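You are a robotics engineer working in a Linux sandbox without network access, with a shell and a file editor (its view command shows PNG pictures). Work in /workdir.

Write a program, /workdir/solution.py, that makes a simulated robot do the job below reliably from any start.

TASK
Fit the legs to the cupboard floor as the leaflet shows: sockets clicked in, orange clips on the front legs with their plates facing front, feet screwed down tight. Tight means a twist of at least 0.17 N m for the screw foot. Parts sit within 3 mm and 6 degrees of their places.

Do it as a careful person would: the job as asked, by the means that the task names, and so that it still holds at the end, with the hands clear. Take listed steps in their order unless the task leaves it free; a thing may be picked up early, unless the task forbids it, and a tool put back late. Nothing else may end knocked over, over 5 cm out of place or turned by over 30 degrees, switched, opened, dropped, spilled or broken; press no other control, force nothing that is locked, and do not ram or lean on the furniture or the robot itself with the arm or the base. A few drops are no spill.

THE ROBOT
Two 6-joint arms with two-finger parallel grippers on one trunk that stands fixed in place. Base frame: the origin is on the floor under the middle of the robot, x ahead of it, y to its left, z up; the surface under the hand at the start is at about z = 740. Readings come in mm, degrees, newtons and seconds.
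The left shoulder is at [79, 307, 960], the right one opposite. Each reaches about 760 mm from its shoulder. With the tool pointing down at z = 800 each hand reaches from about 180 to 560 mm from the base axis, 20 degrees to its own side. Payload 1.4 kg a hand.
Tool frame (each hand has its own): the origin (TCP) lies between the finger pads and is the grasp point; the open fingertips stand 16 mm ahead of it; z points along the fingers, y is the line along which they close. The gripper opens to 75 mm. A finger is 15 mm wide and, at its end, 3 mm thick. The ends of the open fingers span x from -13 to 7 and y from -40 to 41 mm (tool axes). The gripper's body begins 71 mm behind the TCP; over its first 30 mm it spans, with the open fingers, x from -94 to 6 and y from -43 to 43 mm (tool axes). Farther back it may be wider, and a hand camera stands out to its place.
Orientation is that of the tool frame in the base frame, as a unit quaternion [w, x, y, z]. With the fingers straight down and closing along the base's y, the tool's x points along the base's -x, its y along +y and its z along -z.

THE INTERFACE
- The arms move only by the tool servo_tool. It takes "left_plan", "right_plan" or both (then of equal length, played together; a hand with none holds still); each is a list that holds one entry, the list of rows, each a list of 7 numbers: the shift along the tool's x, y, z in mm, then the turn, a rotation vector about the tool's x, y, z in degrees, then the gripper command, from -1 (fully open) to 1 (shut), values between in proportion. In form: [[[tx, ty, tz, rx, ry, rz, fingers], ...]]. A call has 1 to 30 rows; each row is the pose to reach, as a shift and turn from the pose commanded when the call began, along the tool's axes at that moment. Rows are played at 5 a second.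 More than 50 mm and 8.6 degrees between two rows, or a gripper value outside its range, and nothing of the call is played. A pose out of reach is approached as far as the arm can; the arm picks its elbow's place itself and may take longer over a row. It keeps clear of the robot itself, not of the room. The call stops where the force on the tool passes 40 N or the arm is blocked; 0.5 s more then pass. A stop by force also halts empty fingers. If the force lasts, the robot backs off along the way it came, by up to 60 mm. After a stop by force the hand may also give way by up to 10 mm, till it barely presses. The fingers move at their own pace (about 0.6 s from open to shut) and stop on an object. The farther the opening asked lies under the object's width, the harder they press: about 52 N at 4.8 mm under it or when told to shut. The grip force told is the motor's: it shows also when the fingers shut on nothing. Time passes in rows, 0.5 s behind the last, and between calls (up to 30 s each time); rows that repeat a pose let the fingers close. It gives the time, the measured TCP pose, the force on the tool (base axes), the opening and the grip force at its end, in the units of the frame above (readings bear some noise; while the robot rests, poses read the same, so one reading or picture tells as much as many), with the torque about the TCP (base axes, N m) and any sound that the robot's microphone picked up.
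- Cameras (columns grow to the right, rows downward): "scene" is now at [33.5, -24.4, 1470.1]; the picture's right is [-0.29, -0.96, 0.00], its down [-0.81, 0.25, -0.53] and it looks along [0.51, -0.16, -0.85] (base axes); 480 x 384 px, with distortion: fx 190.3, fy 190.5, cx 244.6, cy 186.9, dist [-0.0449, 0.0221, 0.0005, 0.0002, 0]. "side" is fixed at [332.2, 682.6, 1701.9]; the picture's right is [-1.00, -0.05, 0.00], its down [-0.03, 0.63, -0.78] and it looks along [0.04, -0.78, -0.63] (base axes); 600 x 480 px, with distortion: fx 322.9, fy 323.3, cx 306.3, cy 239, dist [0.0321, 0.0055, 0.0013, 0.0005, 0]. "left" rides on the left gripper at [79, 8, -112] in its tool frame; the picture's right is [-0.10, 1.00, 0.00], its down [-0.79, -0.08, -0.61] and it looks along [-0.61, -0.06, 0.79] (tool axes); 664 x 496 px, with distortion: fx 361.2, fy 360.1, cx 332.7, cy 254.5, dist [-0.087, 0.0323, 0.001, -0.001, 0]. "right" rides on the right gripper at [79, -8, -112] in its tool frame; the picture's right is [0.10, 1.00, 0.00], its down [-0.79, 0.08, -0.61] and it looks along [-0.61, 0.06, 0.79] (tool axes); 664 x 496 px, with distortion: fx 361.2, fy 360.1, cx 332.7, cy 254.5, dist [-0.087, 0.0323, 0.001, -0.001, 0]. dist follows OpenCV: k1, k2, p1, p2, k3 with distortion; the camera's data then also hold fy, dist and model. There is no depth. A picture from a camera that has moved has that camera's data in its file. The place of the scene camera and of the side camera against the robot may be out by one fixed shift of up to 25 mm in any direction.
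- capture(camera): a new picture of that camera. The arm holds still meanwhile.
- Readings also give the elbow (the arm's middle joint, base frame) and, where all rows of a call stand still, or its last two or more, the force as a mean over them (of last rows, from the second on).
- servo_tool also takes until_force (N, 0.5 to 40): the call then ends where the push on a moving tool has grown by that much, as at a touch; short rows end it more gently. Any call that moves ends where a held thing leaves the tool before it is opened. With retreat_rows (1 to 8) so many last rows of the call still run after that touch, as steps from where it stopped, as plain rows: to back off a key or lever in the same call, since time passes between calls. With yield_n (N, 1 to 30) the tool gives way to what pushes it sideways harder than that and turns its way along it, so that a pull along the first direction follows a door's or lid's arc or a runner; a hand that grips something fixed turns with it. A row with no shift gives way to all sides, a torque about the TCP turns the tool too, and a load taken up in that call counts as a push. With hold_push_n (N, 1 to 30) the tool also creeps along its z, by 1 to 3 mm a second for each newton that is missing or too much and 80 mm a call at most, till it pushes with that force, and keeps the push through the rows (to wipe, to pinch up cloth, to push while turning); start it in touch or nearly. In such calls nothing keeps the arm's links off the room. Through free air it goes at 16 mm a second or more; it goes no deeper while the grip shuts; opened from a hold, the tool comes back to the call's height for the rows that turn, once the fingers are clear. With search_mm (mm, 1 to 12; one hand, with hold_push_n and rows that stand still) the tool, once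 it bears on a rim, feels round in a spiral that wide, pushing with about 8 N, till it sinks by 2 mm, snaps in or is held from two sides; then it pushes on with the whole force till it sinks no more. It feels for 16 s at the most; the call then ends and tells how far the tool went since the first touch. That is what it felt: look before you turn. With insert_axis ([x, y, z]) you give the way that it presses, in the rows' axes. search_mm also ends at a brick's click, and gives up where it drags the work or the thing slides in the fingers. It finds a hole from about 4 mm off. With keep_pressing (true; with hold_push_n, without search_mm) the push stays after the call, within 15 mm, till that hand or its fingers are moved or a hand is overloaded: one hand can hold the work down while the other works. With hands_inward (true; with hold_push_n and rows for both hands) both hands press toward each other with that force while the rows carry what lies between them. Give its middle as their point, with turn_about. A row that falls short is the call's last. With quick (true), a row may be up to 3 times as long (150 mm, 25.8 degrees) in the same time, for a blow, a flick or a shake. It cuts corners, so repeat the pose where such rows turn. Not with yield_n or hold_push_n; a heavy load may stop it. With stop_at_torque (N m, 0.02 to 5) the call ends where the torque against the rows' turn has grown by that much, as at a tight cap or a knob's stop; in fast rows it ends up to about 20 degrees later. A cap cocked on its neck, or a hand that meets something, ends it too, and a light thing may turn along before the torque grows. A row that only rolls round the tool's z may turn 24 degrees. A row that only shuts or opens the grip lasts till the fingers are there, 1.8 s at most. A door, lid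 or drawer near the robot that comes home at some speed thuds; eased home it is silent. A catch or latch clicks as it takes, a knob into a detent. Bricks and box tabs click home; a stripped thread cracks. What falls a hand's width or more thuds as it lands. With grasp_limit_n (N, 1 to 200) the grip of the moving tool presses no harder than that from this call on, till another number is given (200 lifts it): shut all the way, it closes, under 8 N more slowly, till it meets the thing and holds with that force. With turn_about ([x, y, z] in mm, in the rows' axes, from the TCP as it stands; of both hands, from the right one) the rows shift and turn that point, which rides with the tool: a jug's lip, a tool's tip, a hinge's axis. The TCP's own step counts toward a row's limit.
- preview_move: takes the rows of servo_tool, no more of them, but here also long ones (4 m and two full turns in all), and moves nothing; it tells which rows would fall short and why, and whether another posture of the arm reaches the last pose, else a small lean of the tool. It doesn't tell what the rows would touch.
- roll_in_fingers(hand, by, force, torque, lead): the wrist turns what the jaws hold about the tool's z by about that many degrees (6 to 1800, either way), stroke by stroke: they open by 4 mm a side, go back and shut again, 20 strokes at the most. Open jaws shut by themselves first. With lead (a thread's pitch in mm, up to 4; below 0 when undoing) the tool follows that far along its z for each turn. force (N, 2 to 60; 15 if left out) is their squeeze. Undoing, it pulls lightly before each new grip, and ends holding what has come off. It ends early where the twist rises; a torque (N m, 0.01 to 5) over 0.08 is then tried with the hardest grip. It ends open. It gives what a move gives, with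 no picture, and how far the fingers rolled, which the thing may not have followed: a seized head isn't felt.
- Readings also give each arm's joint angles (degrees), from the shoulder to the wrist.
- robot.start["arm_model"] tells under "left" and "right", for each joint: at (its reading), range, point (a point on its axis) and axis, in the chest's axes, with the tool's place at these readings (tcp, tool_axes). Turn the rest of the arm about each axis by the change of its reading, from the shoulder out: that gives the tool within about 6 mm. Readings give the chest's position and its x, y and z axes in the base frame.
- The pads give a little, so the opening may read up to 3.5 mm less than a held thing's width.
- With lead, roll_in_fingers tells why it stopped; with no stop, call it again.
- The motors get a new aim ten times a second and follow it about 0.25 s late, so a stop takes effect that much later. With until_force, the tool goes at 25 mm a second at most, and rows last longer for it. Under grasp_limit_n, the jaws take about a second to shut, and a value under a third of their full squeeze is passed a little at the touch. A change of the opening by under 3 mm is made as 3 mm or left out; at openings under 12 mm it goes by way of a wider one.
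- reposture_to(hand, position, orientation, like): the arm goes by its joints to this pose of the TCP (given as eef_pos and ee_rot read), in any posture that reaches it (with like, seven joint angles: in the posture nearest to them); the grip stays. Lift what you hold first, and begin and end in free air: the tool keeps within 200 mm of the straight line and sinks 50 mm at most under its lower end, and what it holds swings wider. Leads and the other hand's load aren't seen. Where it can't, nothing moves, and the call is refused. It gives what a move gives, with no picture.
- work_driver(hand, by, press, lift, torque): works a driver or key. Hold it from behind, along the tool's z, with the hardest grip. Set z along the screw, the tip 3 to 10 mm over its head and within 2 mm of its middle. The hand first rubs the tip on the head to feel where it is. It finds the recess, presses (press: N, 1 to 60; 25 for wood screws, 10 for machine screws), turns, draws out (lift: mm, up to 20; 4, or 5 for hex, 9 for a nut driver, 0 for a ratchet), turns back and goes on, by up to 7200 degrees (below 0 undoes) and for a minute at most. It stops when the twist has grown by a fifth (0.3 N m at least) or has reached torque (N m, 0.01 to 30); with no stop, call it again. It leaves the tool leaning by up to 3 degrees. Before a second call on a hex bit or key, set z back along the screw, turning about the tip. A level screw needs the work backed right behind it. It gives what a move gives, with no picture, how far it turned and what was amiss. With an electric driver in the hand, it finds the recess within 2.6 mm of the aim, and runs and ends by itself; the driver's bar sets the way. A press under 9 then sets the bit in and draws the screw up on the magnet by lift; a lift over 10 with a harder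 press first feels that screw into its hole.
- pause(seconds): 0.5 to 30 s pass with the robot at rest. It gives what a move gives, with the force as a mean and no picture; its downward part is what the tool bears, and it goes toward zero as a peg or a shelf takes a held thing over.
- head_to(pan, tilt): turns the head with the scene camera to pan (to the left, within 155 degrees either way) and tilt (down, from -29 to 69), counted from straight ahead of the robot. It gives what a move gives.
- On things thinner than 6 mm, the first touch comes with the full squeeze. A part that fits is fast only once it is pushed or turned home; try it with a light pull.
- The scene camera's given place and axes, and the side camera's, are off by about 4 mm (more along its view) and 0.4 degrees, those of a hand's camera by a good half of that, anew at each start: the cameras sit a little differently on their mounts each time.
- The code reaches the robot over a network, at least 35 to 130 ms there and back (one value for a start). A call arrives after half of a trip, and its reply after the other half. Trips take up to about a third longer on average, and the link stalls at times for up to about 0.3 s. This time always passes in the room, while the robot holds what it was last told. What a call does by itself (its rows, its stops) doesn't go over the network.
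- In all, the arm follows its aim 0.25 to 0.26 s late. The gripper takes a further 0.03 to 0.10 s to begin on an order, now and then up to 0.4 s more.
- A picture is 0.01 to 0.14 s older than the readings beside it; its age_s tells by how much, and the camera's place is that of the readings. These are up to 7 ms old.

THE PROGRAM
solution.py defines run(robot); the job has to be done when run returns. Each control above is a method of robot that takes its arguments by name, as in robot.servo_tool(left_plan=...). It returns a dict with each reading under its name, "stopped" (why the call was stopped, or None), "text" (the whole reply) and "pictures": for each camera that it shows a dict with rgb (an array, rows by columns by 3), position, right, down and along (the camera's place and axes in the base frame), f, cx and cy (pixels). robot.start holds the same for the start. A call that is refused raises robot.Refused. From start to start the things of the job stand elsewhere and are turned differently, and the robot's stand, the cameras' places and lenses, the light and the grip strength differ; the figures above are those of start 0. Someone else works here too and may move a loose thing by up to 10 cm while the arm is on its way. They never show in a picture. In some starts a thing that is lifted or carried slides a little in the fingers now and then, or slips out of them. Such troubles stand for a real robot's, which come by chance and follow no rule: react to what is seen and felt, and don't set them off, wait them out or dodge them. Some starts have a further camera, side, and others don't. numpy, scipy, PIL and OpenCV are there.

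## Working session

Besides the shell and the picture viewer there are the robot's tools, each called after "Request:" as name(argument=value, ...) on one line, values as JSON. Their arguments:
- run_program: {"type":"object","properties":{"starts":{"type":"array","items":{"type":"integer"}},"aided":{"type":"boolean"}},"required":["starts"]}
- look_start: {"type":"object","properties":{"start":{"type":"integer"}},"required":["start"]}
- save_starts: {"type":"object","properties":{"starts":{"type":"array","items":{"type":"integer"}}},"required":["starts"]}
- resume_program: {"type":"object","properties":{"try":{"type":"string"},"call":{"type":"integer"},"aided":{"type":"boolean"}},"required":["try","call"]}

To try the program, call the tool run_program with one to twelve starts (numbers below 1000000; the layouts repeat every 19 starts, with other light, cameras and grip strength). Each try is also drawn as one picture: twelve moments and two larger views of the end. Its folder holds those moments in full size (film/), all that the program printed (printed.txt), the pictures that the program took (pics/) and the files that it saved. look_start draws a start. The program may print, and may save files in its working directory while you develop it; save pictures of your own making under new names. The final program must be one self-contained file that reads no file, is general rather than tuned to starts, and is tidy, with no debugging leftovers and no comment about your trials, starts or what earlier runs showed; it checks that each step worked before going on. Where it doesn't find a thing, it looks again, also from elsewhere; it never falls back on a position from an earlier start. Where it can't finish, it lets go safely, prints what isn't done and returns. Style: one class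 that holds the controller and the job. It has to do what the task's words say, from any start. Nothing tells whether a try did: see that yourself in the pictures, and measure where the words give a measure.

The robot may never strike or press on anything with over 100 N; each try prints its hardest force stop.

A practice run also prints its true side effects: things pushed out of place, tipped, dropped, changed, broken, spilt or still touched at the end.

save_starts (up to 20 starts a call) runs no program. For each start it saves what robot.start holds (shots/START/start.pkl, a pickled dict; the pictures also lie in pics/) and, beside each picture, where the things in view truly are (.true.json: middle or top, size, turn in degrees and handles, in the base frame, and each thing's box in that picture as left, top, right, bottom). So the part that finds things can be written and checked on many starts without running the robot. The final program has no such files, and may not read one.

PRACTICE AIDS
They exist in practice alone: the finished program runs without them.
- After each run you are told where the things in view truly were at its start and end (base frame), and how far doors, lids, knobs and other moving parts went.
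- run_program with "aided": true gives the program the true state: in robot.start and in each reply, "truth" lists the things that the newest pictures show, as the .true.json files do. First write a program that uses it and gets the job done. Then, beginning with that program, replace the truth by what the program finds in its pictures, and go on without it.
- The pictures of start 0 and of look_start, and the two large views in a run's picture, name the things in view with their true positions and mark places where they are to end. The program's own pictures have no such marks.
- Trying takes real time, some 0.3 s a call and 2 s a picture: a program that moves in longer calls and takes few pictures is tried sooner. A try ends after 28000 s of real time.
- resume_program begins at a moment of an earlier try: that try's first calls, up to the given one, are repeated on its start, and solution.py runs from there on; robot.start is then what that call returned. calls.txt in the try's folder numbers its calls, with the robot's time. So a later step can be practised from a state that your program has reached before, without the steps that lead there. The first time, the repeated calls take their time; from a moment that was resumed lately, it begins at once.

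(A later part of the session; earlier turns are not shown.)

```bash
cd /workdir; ls; wc -l src/*.py dev/*.py; cat src/a_geom.py src/b_parts.py
```

```text
__pycache__
dev
pics
runs
shots
solution.py
src
start0
tmp
  133 src/a_geom.py
  110 src/b_parts.py
  230 src/c_vision.py
  478 src/d_robot.py
   31 dev/base.py
   40 dev/cal0.py
   42 dev/cal1.py
   14 dev/cal2.py
   49 dev/dims.py
   13 dev/dims2.py
   37 dev/dims3.py
   52 dev/harness.py
   11 dev/instr.py
   47 dev/kin.py
   14 dev/mont.py
   10 dev/shapes0.py
   29 dev/v0.py
    2 dev/x1.py
 1342 total
import itertools
from types import SimpleNamespace as Record

import cv2
import numpy as np
from scipy.ndimage import map_coordinates, maximum_filter
from scipy.spatial.transform import Rotation

# ---------------------------------------------------------------- poses and arms

SIDE = {"right": 1, "left": -1}
POINT_DOWN = np.diag([-1.0, 1.0, -1.0])
JOINT_LOW = np.array([-148.0, -88, 22, -88, 2, -118])
JOINT_HIGH = np.array([173.0, 118, 175, 88, 178, 118])
JOINT_ZERO = np.array([0.0, 0, 90, 90, 90, 0])
WRIST_TO_TCP = np.array([-44.0, 0, -166.3])


def turn(axis, degrees):
    """Rotation matrix about coordinate axis 0, 1 or 2."""
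    c, s = np.cos(np.radians(degrees)), np.sin(np.radians(degrees))
    i, j = (axis + 1) % 3, (axis + 2) % 3
    m = np.eye(3)
    m[i, i], m[i, j], m[j, i], m[j, j] = c, -s, s, c
    return m


def pose(rotation=np.eye(3), position=(0, 0, 0)):
    m = np.eye(4)
    m[:3, :3], m[:3, 3] = rotation, position
    return m


def shift(x=0.0, y=0.0, z=0.0):
    return pose(position=(x, y, z))


def upright(x, y, z, yaw=0.0):
    return pose(turn(2, yaw), (x, y, z))


def tool_pose(position, heading, pitch):
    """The tool pointing down, leant by pitch toward its heading; the camera trails behind."""
    return pose(turn(2, heading) @ turn(1, -pitch) @ POINT_DOWN, position)


def inverse(m):
    return pose(m[:3, :3].T, -m[:3, :3].T @ m[:3, 3])


def apply(m, points):
    return np.asarray(points) @ m[:3, :3].T + m[:3, 3]


def from_step(step):
    """Pose from a shift (mm) and a rotation vector (degrees)."""
    return pose(cv2.Rodrigues(np.radians(np.asarray(step[3:], float)))[0], step[:3])


def to_step(m):
    return np.r_[m[:3, 3], Rotation.from_matrix(m[:3, :3]).as_rotvec(degrees=True)]


def yaw_of(m):
    return np.degrees(np.arctan2(m[1, 0] - m[0, 1], m[0, 0] + m[1, 1]))


def tilt_of(m):
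    return np.degrees(np.arccos(np.clip(m[2, 2], -1, 1)))


def wrap(angle, period=360.0):
    return (angle + period / 2) % period - period / 2


def between(a, b, t):
    """The pose a fraction t of the way from a to b."""
    return a @ from_step(t * to_step(inverse(a) @ b))


def arm_frames(hand, joints):
    """Frames of the six joints, then of the tool."""
    s, a = SIDE[hand], joints - JOINT_ZERO
    links = [((60, -300 * s, 960), 2, s), ((20, 0, 0), 1, 1), ((0, 0, 264), 1, 1),
             ((245, 0, 60), 1, 1), ((0, 0, -74), 0, -s), ((0, 0, 0), 2, -s)]
    frames, m = [], np.eye(4)
    for (offset, axis, sign), angle in zip(links, a):
        m = m @ pose(turn(axis, sign * angle), offset)
        frames.append(m)
    return frames + [m @ pose(POINT_DOWN, WRIST_TO_TCP)]


def arm_joints(hand, tool):
    """Joint angles (..., 6) for tool poses (..., 4, 4); NaN where the arm is too short."""
    s = SIDE[hand]
    hand_axes = tool[..., :3, :3] @ POINT_DOWN
    wrist = tool[..., :3, 3] - hand_axes @ WRIST_TO_TCP - [60, -300 * s, 960]
    swing = np.arctan2(wrist[..., 1], wrist[..., 0])
    cos, sin = np.cos(swing)[..., None], np.sin(swing)[..., None]
    ahead = cos * hand_axes[..., 0, :] + sin * hand_axes[..., 1, :]
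    across = cos * hand_axes[..., 1, :] - sin * hand_axes[..., 0, :]
    lean = np.arctan2(ahead[..., 2], hand_axes[..., 2, 2])
    sway = -np.arcsin(np.clip(across[..., 2], -1, 1))
    roll = np.arctan2(across[..., 0], across[..., 1])
    x = np.hypot(wrist[..., 0], wrist[..., 1]) - 20 + 74 * np.sin(lean)
    y = wrist[..., 2] + 74 * np.cos(lean)
    forearm = np.hypot(245, 60)
    c = (x * x + y * y - 264 ** 2 - forearm ** 2) / (2 * 264 * forearm)
    bend = np.arccos(np.where(np.abs(c) <= 1, c, np.nan))
    shoulder = np.arctan2(x, y) - np.arctan2(forearm * np.sin(bend), 264 + forearm * c)
    elbow = bend - np.arctan2(245, 60)
    angles = [s * swing, shoulder, elbow, lean - shoulder - elbow, -s * sway, -s * roll]
    return np.degrees(np.stack(angles, -1)) + JOINT_ZERO


def joint_room(hand, tool):
    """Degrees left to the nearest joint limit; negative where the pose is out of reach."""
    joints = arm_joints(hand, tool)
    return np.nan_to_num(np.minimum(joints - JOINT_LOW, JOINT_HIGH - joints).min(-1), nan=-90)


def gravity_torques(hand, frames):
    """Torque (N m) of the links' weight about each joint."""
    s, at = SIDE[hand], [f[:3, 3] for f in frames]
    axes = [frames[0][:3, 2], frames[1][:3, 1], frames[2][:3, 1], frames[3][:3, 1],
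            -s * frames[4][:3, 0], -s * frames[5][:3, 2]]
    masses = [(1.5, (at[1] + at[2]) / 2), (1.0, (at[2] + at[3]) / 2), (0.45, (at[3] + at[4]) / 2),
              (0.4, at[4]), (0.7, apply(frames[5], [-8, 0, -70]))]
    torques = np.zeros(6)
    for j in range(1, 6):
        arm = sum(mass * (centre - at[j]) for mass, centre in masses[j - 1:])
        torques[j] = 0.00981 * (arm[0] * axes[j][1] - arm[1] * axes[j][0])
    return torques
# ---------------------------------------------------------------- shapes (mm)

TABLE = 740.0
FLOOR_TOP = TABLE + 18
FLOOR_HALF = (150.0, 129.7)
CORNERS = [(-105.0, -80.0), (105.0, -80.0), (-105.0, 80.0), (105.0, 80.0)]  # the front is at -y
PEGS = [(x, y, 0) for x in (-16, 16) for y in (-16, 16)]
LEAFLET_HALF, LEAFLET_LEAN = 210.0, 28.0
PAD = np.array([0.0, 0.0, 8.0])  # the tool point that a gripped part's axis passes through


def circle(radius, z, sides=24):
    a = np.arange(sides) * 2 * np.pi / sides
    r = radius * 2 / (1 + np.cos(np.pi / sides))
    return np.c_[r * np.cos(a), r * np.sin(a), np.full(sides, float(z))]


def rectangle(half_x, half_y, z):
    return np.array([[half_x, half_y, z], [-half_x, half_y, z], [-half_x, -half_y, z], [half_x, -half_y, z]], float)


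def turned(*profile):
    return np.concatenate([circle(radius, z) for radius, z in profile])


def box(xs, ys, zs):
    return np.array(list(itertools.product(xs, ys, zs)), float)


def make_shape(tone, solids, marks=(), ground=()):
    """Convex solids, lines on their tops and lines beneath them; a line run clockwise is dark inside."""
    return Record(tone=tone, solids=list(solids), marks=list(marks), ground=list(ground))


def socket_shape():
    plate = [rectangle(26, 25, 11), rectangle(25, 26, 11), rectangle(26, 25, 14), rectangle(25, 26, 14),
             rectangle(25, 25, 10), rectangle(25, 25, 15)]
    return make_shape("dark", [np.concatenate(plate), turned((19, 15), (19, 35))], [rectangle(11.2, 11.2, 35)[::-1]])


def leg_shape():
    return make_shape("dark", [box((-10.5, 10.5), (-10.5, 10.5), (0, 20)), turned((16, 20), (16, 24), (14, 26)),
                               turned((14, 24), (14, 70), (12.5, 72)), turned((17.5, 32), (17.5, 36)),
                               turned((12.1, 72), (12.1, 90), (10.7, 92))])


def clip_shape():
    angles = np.radians(np.linspace(126, 414, 13))
    ring = [np.array([[r * np.cos(a), r * np.sin(a), z] for r in (14.4, 18.8) for a in pair for z in (0, 16)])
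            for pair in zip(angles, angles[1:])]
    return make_shape("orange", ring + [box((-7.3, 7.3), (-27, -16), (0, 16)), box((-22, 22), (-30.8, -27), (0, 16))])


def foot_shape():
    return make_shape("white", [turned((23.6, 23.6), (25, 25), (25, 30.6), (23.6, 32))])


def finger_solids(opening):
    lower = [[6.4, 0, 14.8], [-5.7, 0, 14.8], [6.4, 2.3, 14.8], [-5.7, 2.3, 14.8], [-26.6, 3, -11.4]]
    middle = [[-26.6, 0, -11.4], [6.4, 7.2, -11.4], [6.4, 0, -11.4]]
    upper = [[-74.3, 0.8, -46.2], [6.4, 21.7, -46.2], [6.4, 1, -46.2]]
    return [(np.array(corners) + [0, opening / 2, 0]) * [1, side, 1]
            for side in (-1, 1) for corners in (lower + middle, middle + upper)]


def gripper_solids(opening):
    half = opening / 2 + 33
    return finger_solids(opening) + [box((-94, 6.4), (-half, half), (-70, -45)), box((-94, 6.4), (-50, 50), (-110, -70))]


def gripper_points(opening):
    """Points over the outside of the hand, its camera and the wrist."""
    points = []
    for share in np.linspace(0, 1, 7):
        z, back = 16 - 61 * share, -6 - 75 * share
        for x, side in itertools.product(np.linspace(back, 6.5, 2 + int(4 * share)), (-1, 1)):
            points += [[x, side * opening / 2, z], [x, side * (opening / 2 + 3 + 24 * share ** 1.5), z]]
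    half = opening / 2 + 35
    points = [points, box(np.linspace(-94, 6, 6), np.linspace(-half, half, 8), (-50,)),
              box((-94, -44, 6), (-half, half), (-68,)), box((-94, -44, 6), (-45, 45), (-95,)),
              box((10, 28, 46, 64), (-8, 8), (-114,)), box((70, 88, 100), (-22, 0, 22), (-130, -104))]
    points += [circle(r, z, 8) + [-44, 0, 0] for r, z in ((34, -120), (55, -150), (75, -180))]
    return np.concatenate(points)


def probes(*rings):
    """Pairs of points just inside and outside a part's outline; x is toward the camera."""
    pairs = [[(r * np.cos(a), r * np.sin(a), z) for r in (inner, outer)]
             for z, inner, outer, degrees in rings for a in np.radians(degrees)]
    return np.array(pairs)


# grip: height of the pads; seat: height over the floor's top when home; hover: gap for the last look;
# travel: how far it goes in from first touch; period: its symmetry in degrees (0 if round).
KINDS = {
    "socket": Record(shape=socket_shape(), count=4, height=35, radius=34, width=38, opening=62, grip=28, period=90,
                     seat=-10, travel=10, hover=25, extras=[box((-20, 20), (-20, 20), (0, 10))], tiers=[(33, 15), (19, 35)],
                     probes=probes((13, 20, 42, [-90, -60, -30, 0, 30, 60, 90]), (35, 8, 38, [140, 180, 220]),
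                                   (33, 13, 40, [-110, 110]))),
    "leg": Record(shape=leg_shape(), count=4, height=92, radius=18, width=28, opening=56, grip=60, period=90,
                  seat=5, travel=20, hover=32, extras=[], tiers=[(17.5, 36), (14, 92)],
                  probes=probes(*[(z, 6, 22, [-90, 90]) for z in (10, 30, 50, 70, 88)], (92, 3, 21, [160, 200]),
                                (0, 5, 25, [-20, 20]))),
    "clip": Record(shape=clip_shape(), count=2, height=16, radius=36, width=37, opening=60, grip=12.5, period=360,
                   seat=41, travel=56, hover=14, extras=[], tiers=[(36, 16)],
                   probes=probes((10, 16, 46, range(0, 360, 30)))),
    "foot": Record(shape=foot_shape(), count=4, height=32, radius=25, width=50, opening=75, grip=27, period=0,
                   seat=77, travel=20, hover=14, extras=[turned((17, 0), (17, 24))], tiers=[(25, 32)],
                   probes=probes((30, 18, 32, range(90, 271, 30)), (25, 18, 34, [-60, -30, 0, 30, 60]))),
}
```

```bash
cd /workdir; cat src/c_vision.py
```

```text
# ---------------------------------------------------------------- pictures


def make_view(picture):
    rgb = picture["rgb"].astype(np.float32)
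    grey = cv2.GaussianBlur(rgb.mean(2), (0, 0), 0.8)
    orange = cv2.GaussianBlur((rgb[..., 0] - rgb[..., 2]) / (rgb.sum(2) + 30), (0, 0), 0.8)
    return Record(rgb=rgb, grey=grey, orange=orange, size=np.array(grey.shape[::-1]),
                  focal=np.array([picture["f"], picture["fy"]]), dist=picture["dist"],
                  centre=np.array([picture["cx"], picture["cy"]]),
                  gripper=np.zeros(grey.shape, np.uint8))


def distort(view, flat):
    """Pixels of points on the plane one unit ahead of the camera."""
    flat = np.clip(flat, -2, 2)
    x, y = flat[..., 0], flat[..., 1]
    k1, k2, p1, p2, _ = view.dist
    r2 = x * x + y * y
    scale = 1 + r2 * (k1 + k2 * r2)
    bent = np.stack([x * scale + 2 * p1 * x * y + p2 * (r2 + 2 * x * x),
                     y * scale + 2 * p2 * x * y + p1 * (r2 + 2 * y * y)], -1)
    return bent * view.focal + view.centre


def flatten(points):
    return points[..., :2] / np.maximum(points[..., 2:], 1e-3)


def project(view, points):
    return distort(view, flatten(points))


def rays(view, pixels):
    flat = (pixels - view.centre) / view.focal
    for _ in range(8):
        flat = flat + (pixels - distort(view, flat)) / view.focal
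    return np.concatenate([flat, np.ones_like(flat[..., :1])], -1)


def sample(image, pixels):
    return map_coordinates(image, [pixels[..., 1], pixels[..., 0]], order=1, mode="nearest")


def usable(view, mask, pixels, border=3):
    """Which pixels lie in the picture and off the mask."""
    inside = np.all((pixels >= border) & (pixels < view.size - 1 - border), -1)
    at = np.clip(np.rint(pixels), 0, view.size - 1).astype(int)
    return inside & (mask[at[..., 1], at[..., 0]] == 0)


def hull_of(flat):
    return cv2.convexHull((flat * 1000).astype(np.float32), returnPoints=False)[:, 0]


def paint(view, mask, solids, to_camera, margin):
    """Marks convex solids in a mask, grown by margin pixels."""
    for corners in solids:
        points = apply(to_camera, corners)
        points = points[points[:, 2] > 10]
        if len(points) < 3:
            continue
        flat = flatten(points)
        ring = flat[hull_of(flat)]
        steps = np.linspace(0, 1, 4, endpoint=False)[:, None]
        ring = (ring[:, None] + steps * (np.roll(ring, -1, 0) - ring)[:, None]).reshape(-1, 2)
        polygon = np.rint(distort(view, ring) * 8).astype(np.int32)
        cv2.fillPoly(mask, [polygon], 1, shift=3)
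        if margin:
            cv2.polylines(mask, [polygon], True, 1, 2 * margin + 1, shift=3)
    return mask


def along_ring(ring, to_camera, view, spacing):
    """Points spread round a closed line, about spacing pixels apart, and their directions."""
    seen = apply(to_camera, ring)
    sides = np.roll(ring, -1, 0) - ring
    flat = np.clip(flatten(seen), -2, 2)
    lengths = np.linalg.norm(np.roll(flat, -1, 0) - flat, axis=1) * view.focal[0] + 1e-9
    ends = np.cumsum(lengths)
    marks = np.arange(spacing / 2, ends[-1], spacing)
    side = np.searchsorted(ends, marks)
    share = 1 - (ends[side] - marks) / lengths[side]
    directions = sides[side] / np.linalg.norm(sides[side], axis=1, keepdims=True)
    return ring[side] + share[:, None] * sides[side], directions


def outline(view, shape, to_camera, mask, spacing=3.0):
    """Visible edge points of a shape: model points, pixels, and normals toward the brighter side."""
    rings, hulls = [], []
    for corners in shape.solids:
        seen = apply(to_camera, corners)
        if seen[:, 2].min() > 20:
            order = hull_of(flatten(seen))
            rings.append(corners[order])
            hulls.append(flatten(seen)[order])
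    found = [along_ring(r, to_camera, view, spacing) for r in rings + shape.ground + shape.marks]
    if not found:
        return np.zeros((0, 3)), np.zeros((0, 2)), np.zeros((0, 2))
    owner = np.concatenate([np.full(len(f[0]), i) for i, f in enumerate(found)])
    points, directions = (np.concatenate(part) for part in zip(*found))
    pixels = project(view, apply(to_camera, points))
    keep = usable(view, mask, pixels)
    points, directions, pixels, owner = points[keep], directions[keep], pixels[keep], owner[keep]
    ahead = project(view, apply(to_camera, points + 0.1 * directions)) - pixels
    normals = np.c_[ahead[:, 1], -ahead[:, 0]] / (np.linalg.norm(ahead, axis=1, keepdims=True) + 1e-12)
    outside = flatten(apply(to_camera, points)) + normals / view.focal
    hidden = np.zeros(len(points), bool)
    for i, hull in enumerate(hulls):
        sides = np.roll(hull, -1, 0) - hull
        offsets = outside[:, None] - hull
        hidden |= np.all(sides[:, 0] * offsets[..., 1] - sides[:, 1] * offsets[..., 0] > 0, 1) & (owner != i)
    hidden &= owner < len(rings) + len(shape.ground)
    if shape.tone != "dark":
        normals[owner < len(rings)] *= -1
    return points[~hidden], pixels[~hidden], normals[~hidden]


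def edge_steps(view, tone, pixels, normals, offsets):
    """Relative contrast across the edge at each offset along the normals."""
    spots = pixels[:, None] + offsets[:, None] * normals[:, None]
    image = view.orange if tone == "orange" else view.grey
    front, back = sample(image, spots + normals[:, None]), sample(image, spots - normals[:, None])
    if tone == "orange":
        return 2.5 * (front - back)
    level = sample(image, pixels[:, None] + np.array([-3.0, 3.0])[:, None] * normals[:, None])
    return (front - back) / (level.max(1, keepdims=True) + 8)


def find_edges(view, tone, pixels, normals, reach):
    """Offset of the best edge along each normal, and its contrast."""
    offsets = np.arange(-reach, reach + 0.25, 0.5)
    steps = edge_steps(view, tone, pixels, normals, offsets)
    peak = (steps[:, 1:-1] >= steps[:, :-2]) & (steps[:, 1:-1] > steps[:, 2:])
    merit = np.where(peak, steps[:, 1:-1] * (1 - 0.6 * (offsets[1:-1] / reach) ** 2), -1)
    best, rows = merit.argmax(1), np.arange(len(pixels))
    a, b, c = (steps[rows, best + i] for i in range(3))
    fine = 0.25 * (a - c) / np.minimum(a - 2 * b + c, -1e-9)
    return offsets[best + 1] + np.clip(fine, -0.25, 0.25), np.where(merit[rows, best] > 0, b, 0)


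def fit_shape(view, shape, place, covariance, mask, start=None, reaches=(7, 5, 3, 2.5, 2.5)):
    """Fits x so that the shape at the camera-frame pose place(x) lies on the picture's edges."""
    prior = np.linalg.inv(covariance)
    x = np.zeros(len(prior)) if start is None else np.array(start, float)
    unseen = Record(x=x, covariance=covariance, support=0.0, count=0, to_camera=place(x))
    for reach in reaches:
        points, pixels, normals = outline(view, shape, place(x), mask)
        if len(points) < 12:
            return unseen
        offsets, contrast = find_edges(view, shape.tone, pixels, normals, reach)
        slopes = np.stack([np.sum((project(view, apply(place(x + d), points)) - pixels) * normals, 1)
                           for d in 1e-3 * np.eye(len(x))], 1) / 1e-3
        trust = np.clip((contrast - 0.02) / 0.08, 0, 1)
        step = np.zeros(len(x))
        for scale in np.array([1, 0.5, 0.25, 0.2]) * reach:
            weights = trust / (1 + ((offsets - slopes @ step) / scale) ** 2) ** 2 / 0.7 ** 2
            information = prior + slopes.T @ (weights[:, None] * slopes)
            step = np.linalg.solve(information, slopes.T @ (weights * offsets) - prior @ x)
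        x = x + step
    misses = offsets - slopes @ step
    on_edge = (np.abs(misses) < 1.0) & (contrast > 0.03)
    return Record(x=x, covariance=np.linalg.inv(information), support=on_edge.mean(), count=len(points),
                  to_camera=place(x), pixels=pixels, normals=normals, misses=misses, on_edge=on_edge)


def slide_shape(view, shape, to_camera, mask, reach):
    """Slides a shape's outline over the picture; gives the best match and the pose that goes with it."""
    _, pixels, normals = outline(view, shape, to_camera, mask, 5.0)
    if len(pixels) < 8:
        return -1.0, to_camera
    span = np.arange(-reach, reach + 1, 2.0)
    shifts = np.stack(np.meshgrid(span, span), -1).reshape(-1, 1, 2)
    image = view.orange if shape.tone == "orange" else view.grey
    front, back = sample(image, pixels + shifts + 1.5 * normals), sample(image, pixels + shifts - 1.5 * normals)
    steps = 2.5 * (front - back) if shape.tone == "orange" else (front - back) / (np.maximum(front, back) + 8)
    scores = np.clip(steps, -0.1, 0.15).mean(1) * (1 - 0.1 * np.sum(shifts[:, 0] ** 2, 1) / reach ** 2)
    best = scores.argmax()
    return scores[best], shift(*(shifts[best, 0] / view.focal * to_camera[2, 3])) @ to_camera


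def probe_contrast(view, tone, inside, outside):
    """Sum of the contrasts between pairs of world points (..., pairs, 3), and how many pairs are in sight."""
    pixels = [project(view, apply(view.from_world, points)) for points in (inside, outside)]
    seen = usable(view, view.gripper, pixels[0]) & usable(view, view.gripper, pixels[1])
    image = view.orange if tone == "orange" else view.grey
    inner, outer = (sample(image, p[seen]) for p in pixels)
    contrast = np.zeros(seen.shape)
    if tone == "orange":
        contrast[seen] = 2.5 * (inner - outer)
    else:
        contrast[seen] = (inner - outer) / (np.maximum(inner, outer) + 8) * (1 if tone == "white" else -1)
    return np.clip(contrast, -0.2, 0.4).sum(-1), seen.sum(-1)


def part_candidates(views, kind, xs, ys, number):
    """Places on the table or the floor (rows of x, y, z) where the views agree best on such a part."""
    cells = np.stack(np.meshgrid(xs, ys, indexing="ij"), -1)
    total, count = np.zeros(cells.shape[:2]), np.zeros(cells.shape[:2])
    for view in views:
        spots = np.dstack([cells, view.ground_height(cells)])
        near = usable(view, view.gripper * 0, project(view, apply(view.from_world, spots)), -20)
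        toward = view.camera[:3, 3] - spots[near]
        near_enough = np.linalg.norm(toward, axis=1) < 650
        toward = (toward[:, 0] + 1j * toward[:, 1]) / np.hypot(toward[:, 0], toward[:, 1])
        offsets = toward[:, None, None] * (kind.probes[..., 0] + 1j * kind.probes[..., 1])
        points = np.stack([offsets.real, offsets.imag, kind.probes[..., 2] + 0 * offsets.real], -1)
        points += spots[near][:, None, None]
        contrast, seen = probe_contrast(view, kind.shape.tone, points[:, :, 0], points[:, :, 1])
        total[near] += contrast * near_enough
        count[near] += seen * near_enough
    score = total / (count + 0.7 * len(kind.probes))
    peaks = np.argwhere((score == maximum_filter(score, 7)) & (score > 0.04))
    return [spots[tuple(p)] for p in sorted(peaks, key=lambda p: -score[tuple(p)])[:number]]


def sheet_candidates(views, ring, frame, xs, ys, yaws, number):
    """Poses at which a white sheet's outline (a ring in the frame's xy plane) stands out best."""
    shares = (np.arange(7)[:, None] + 0.5) / 7
    sides = np.roll(ring, -1, 0) - ring
    edge = (ring[:, None] + shares * sides[:, None]).reshape(-1, 3)
    outward = np.repeat(np.cross(sides, [0, 0, 1]) / np.linalg.norm(sides, axis=1, keepdims=True), 7, 0)
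    cells = np.stack(np.meshgrid(xs, ys, [0.0], indexing="ij"), -1)
    score = np.zeros((len(yaws), len(xs), len(ys)))
    for i, yaw in enumerate(yaws):
        inside, outside = (apply(upright(0, 0, 0, yaw) @ frame, edge + d * outward) + cells for d in (-11, 13))
        total, count = np.sum([probe_contrast(v, "white", inside, outside) for v in views], 0)
        score[i] = total / (count + 0.5 * len(edge))
    peaks = np.argwhere((score == maximum_filter(score, 5)) & (score > 0.05))
    return [(xs[i], ys[j], yaws[k]) for k, i, j in sorted(peaks, key=lambda p: -score[tuple(p)])[:number]]
```

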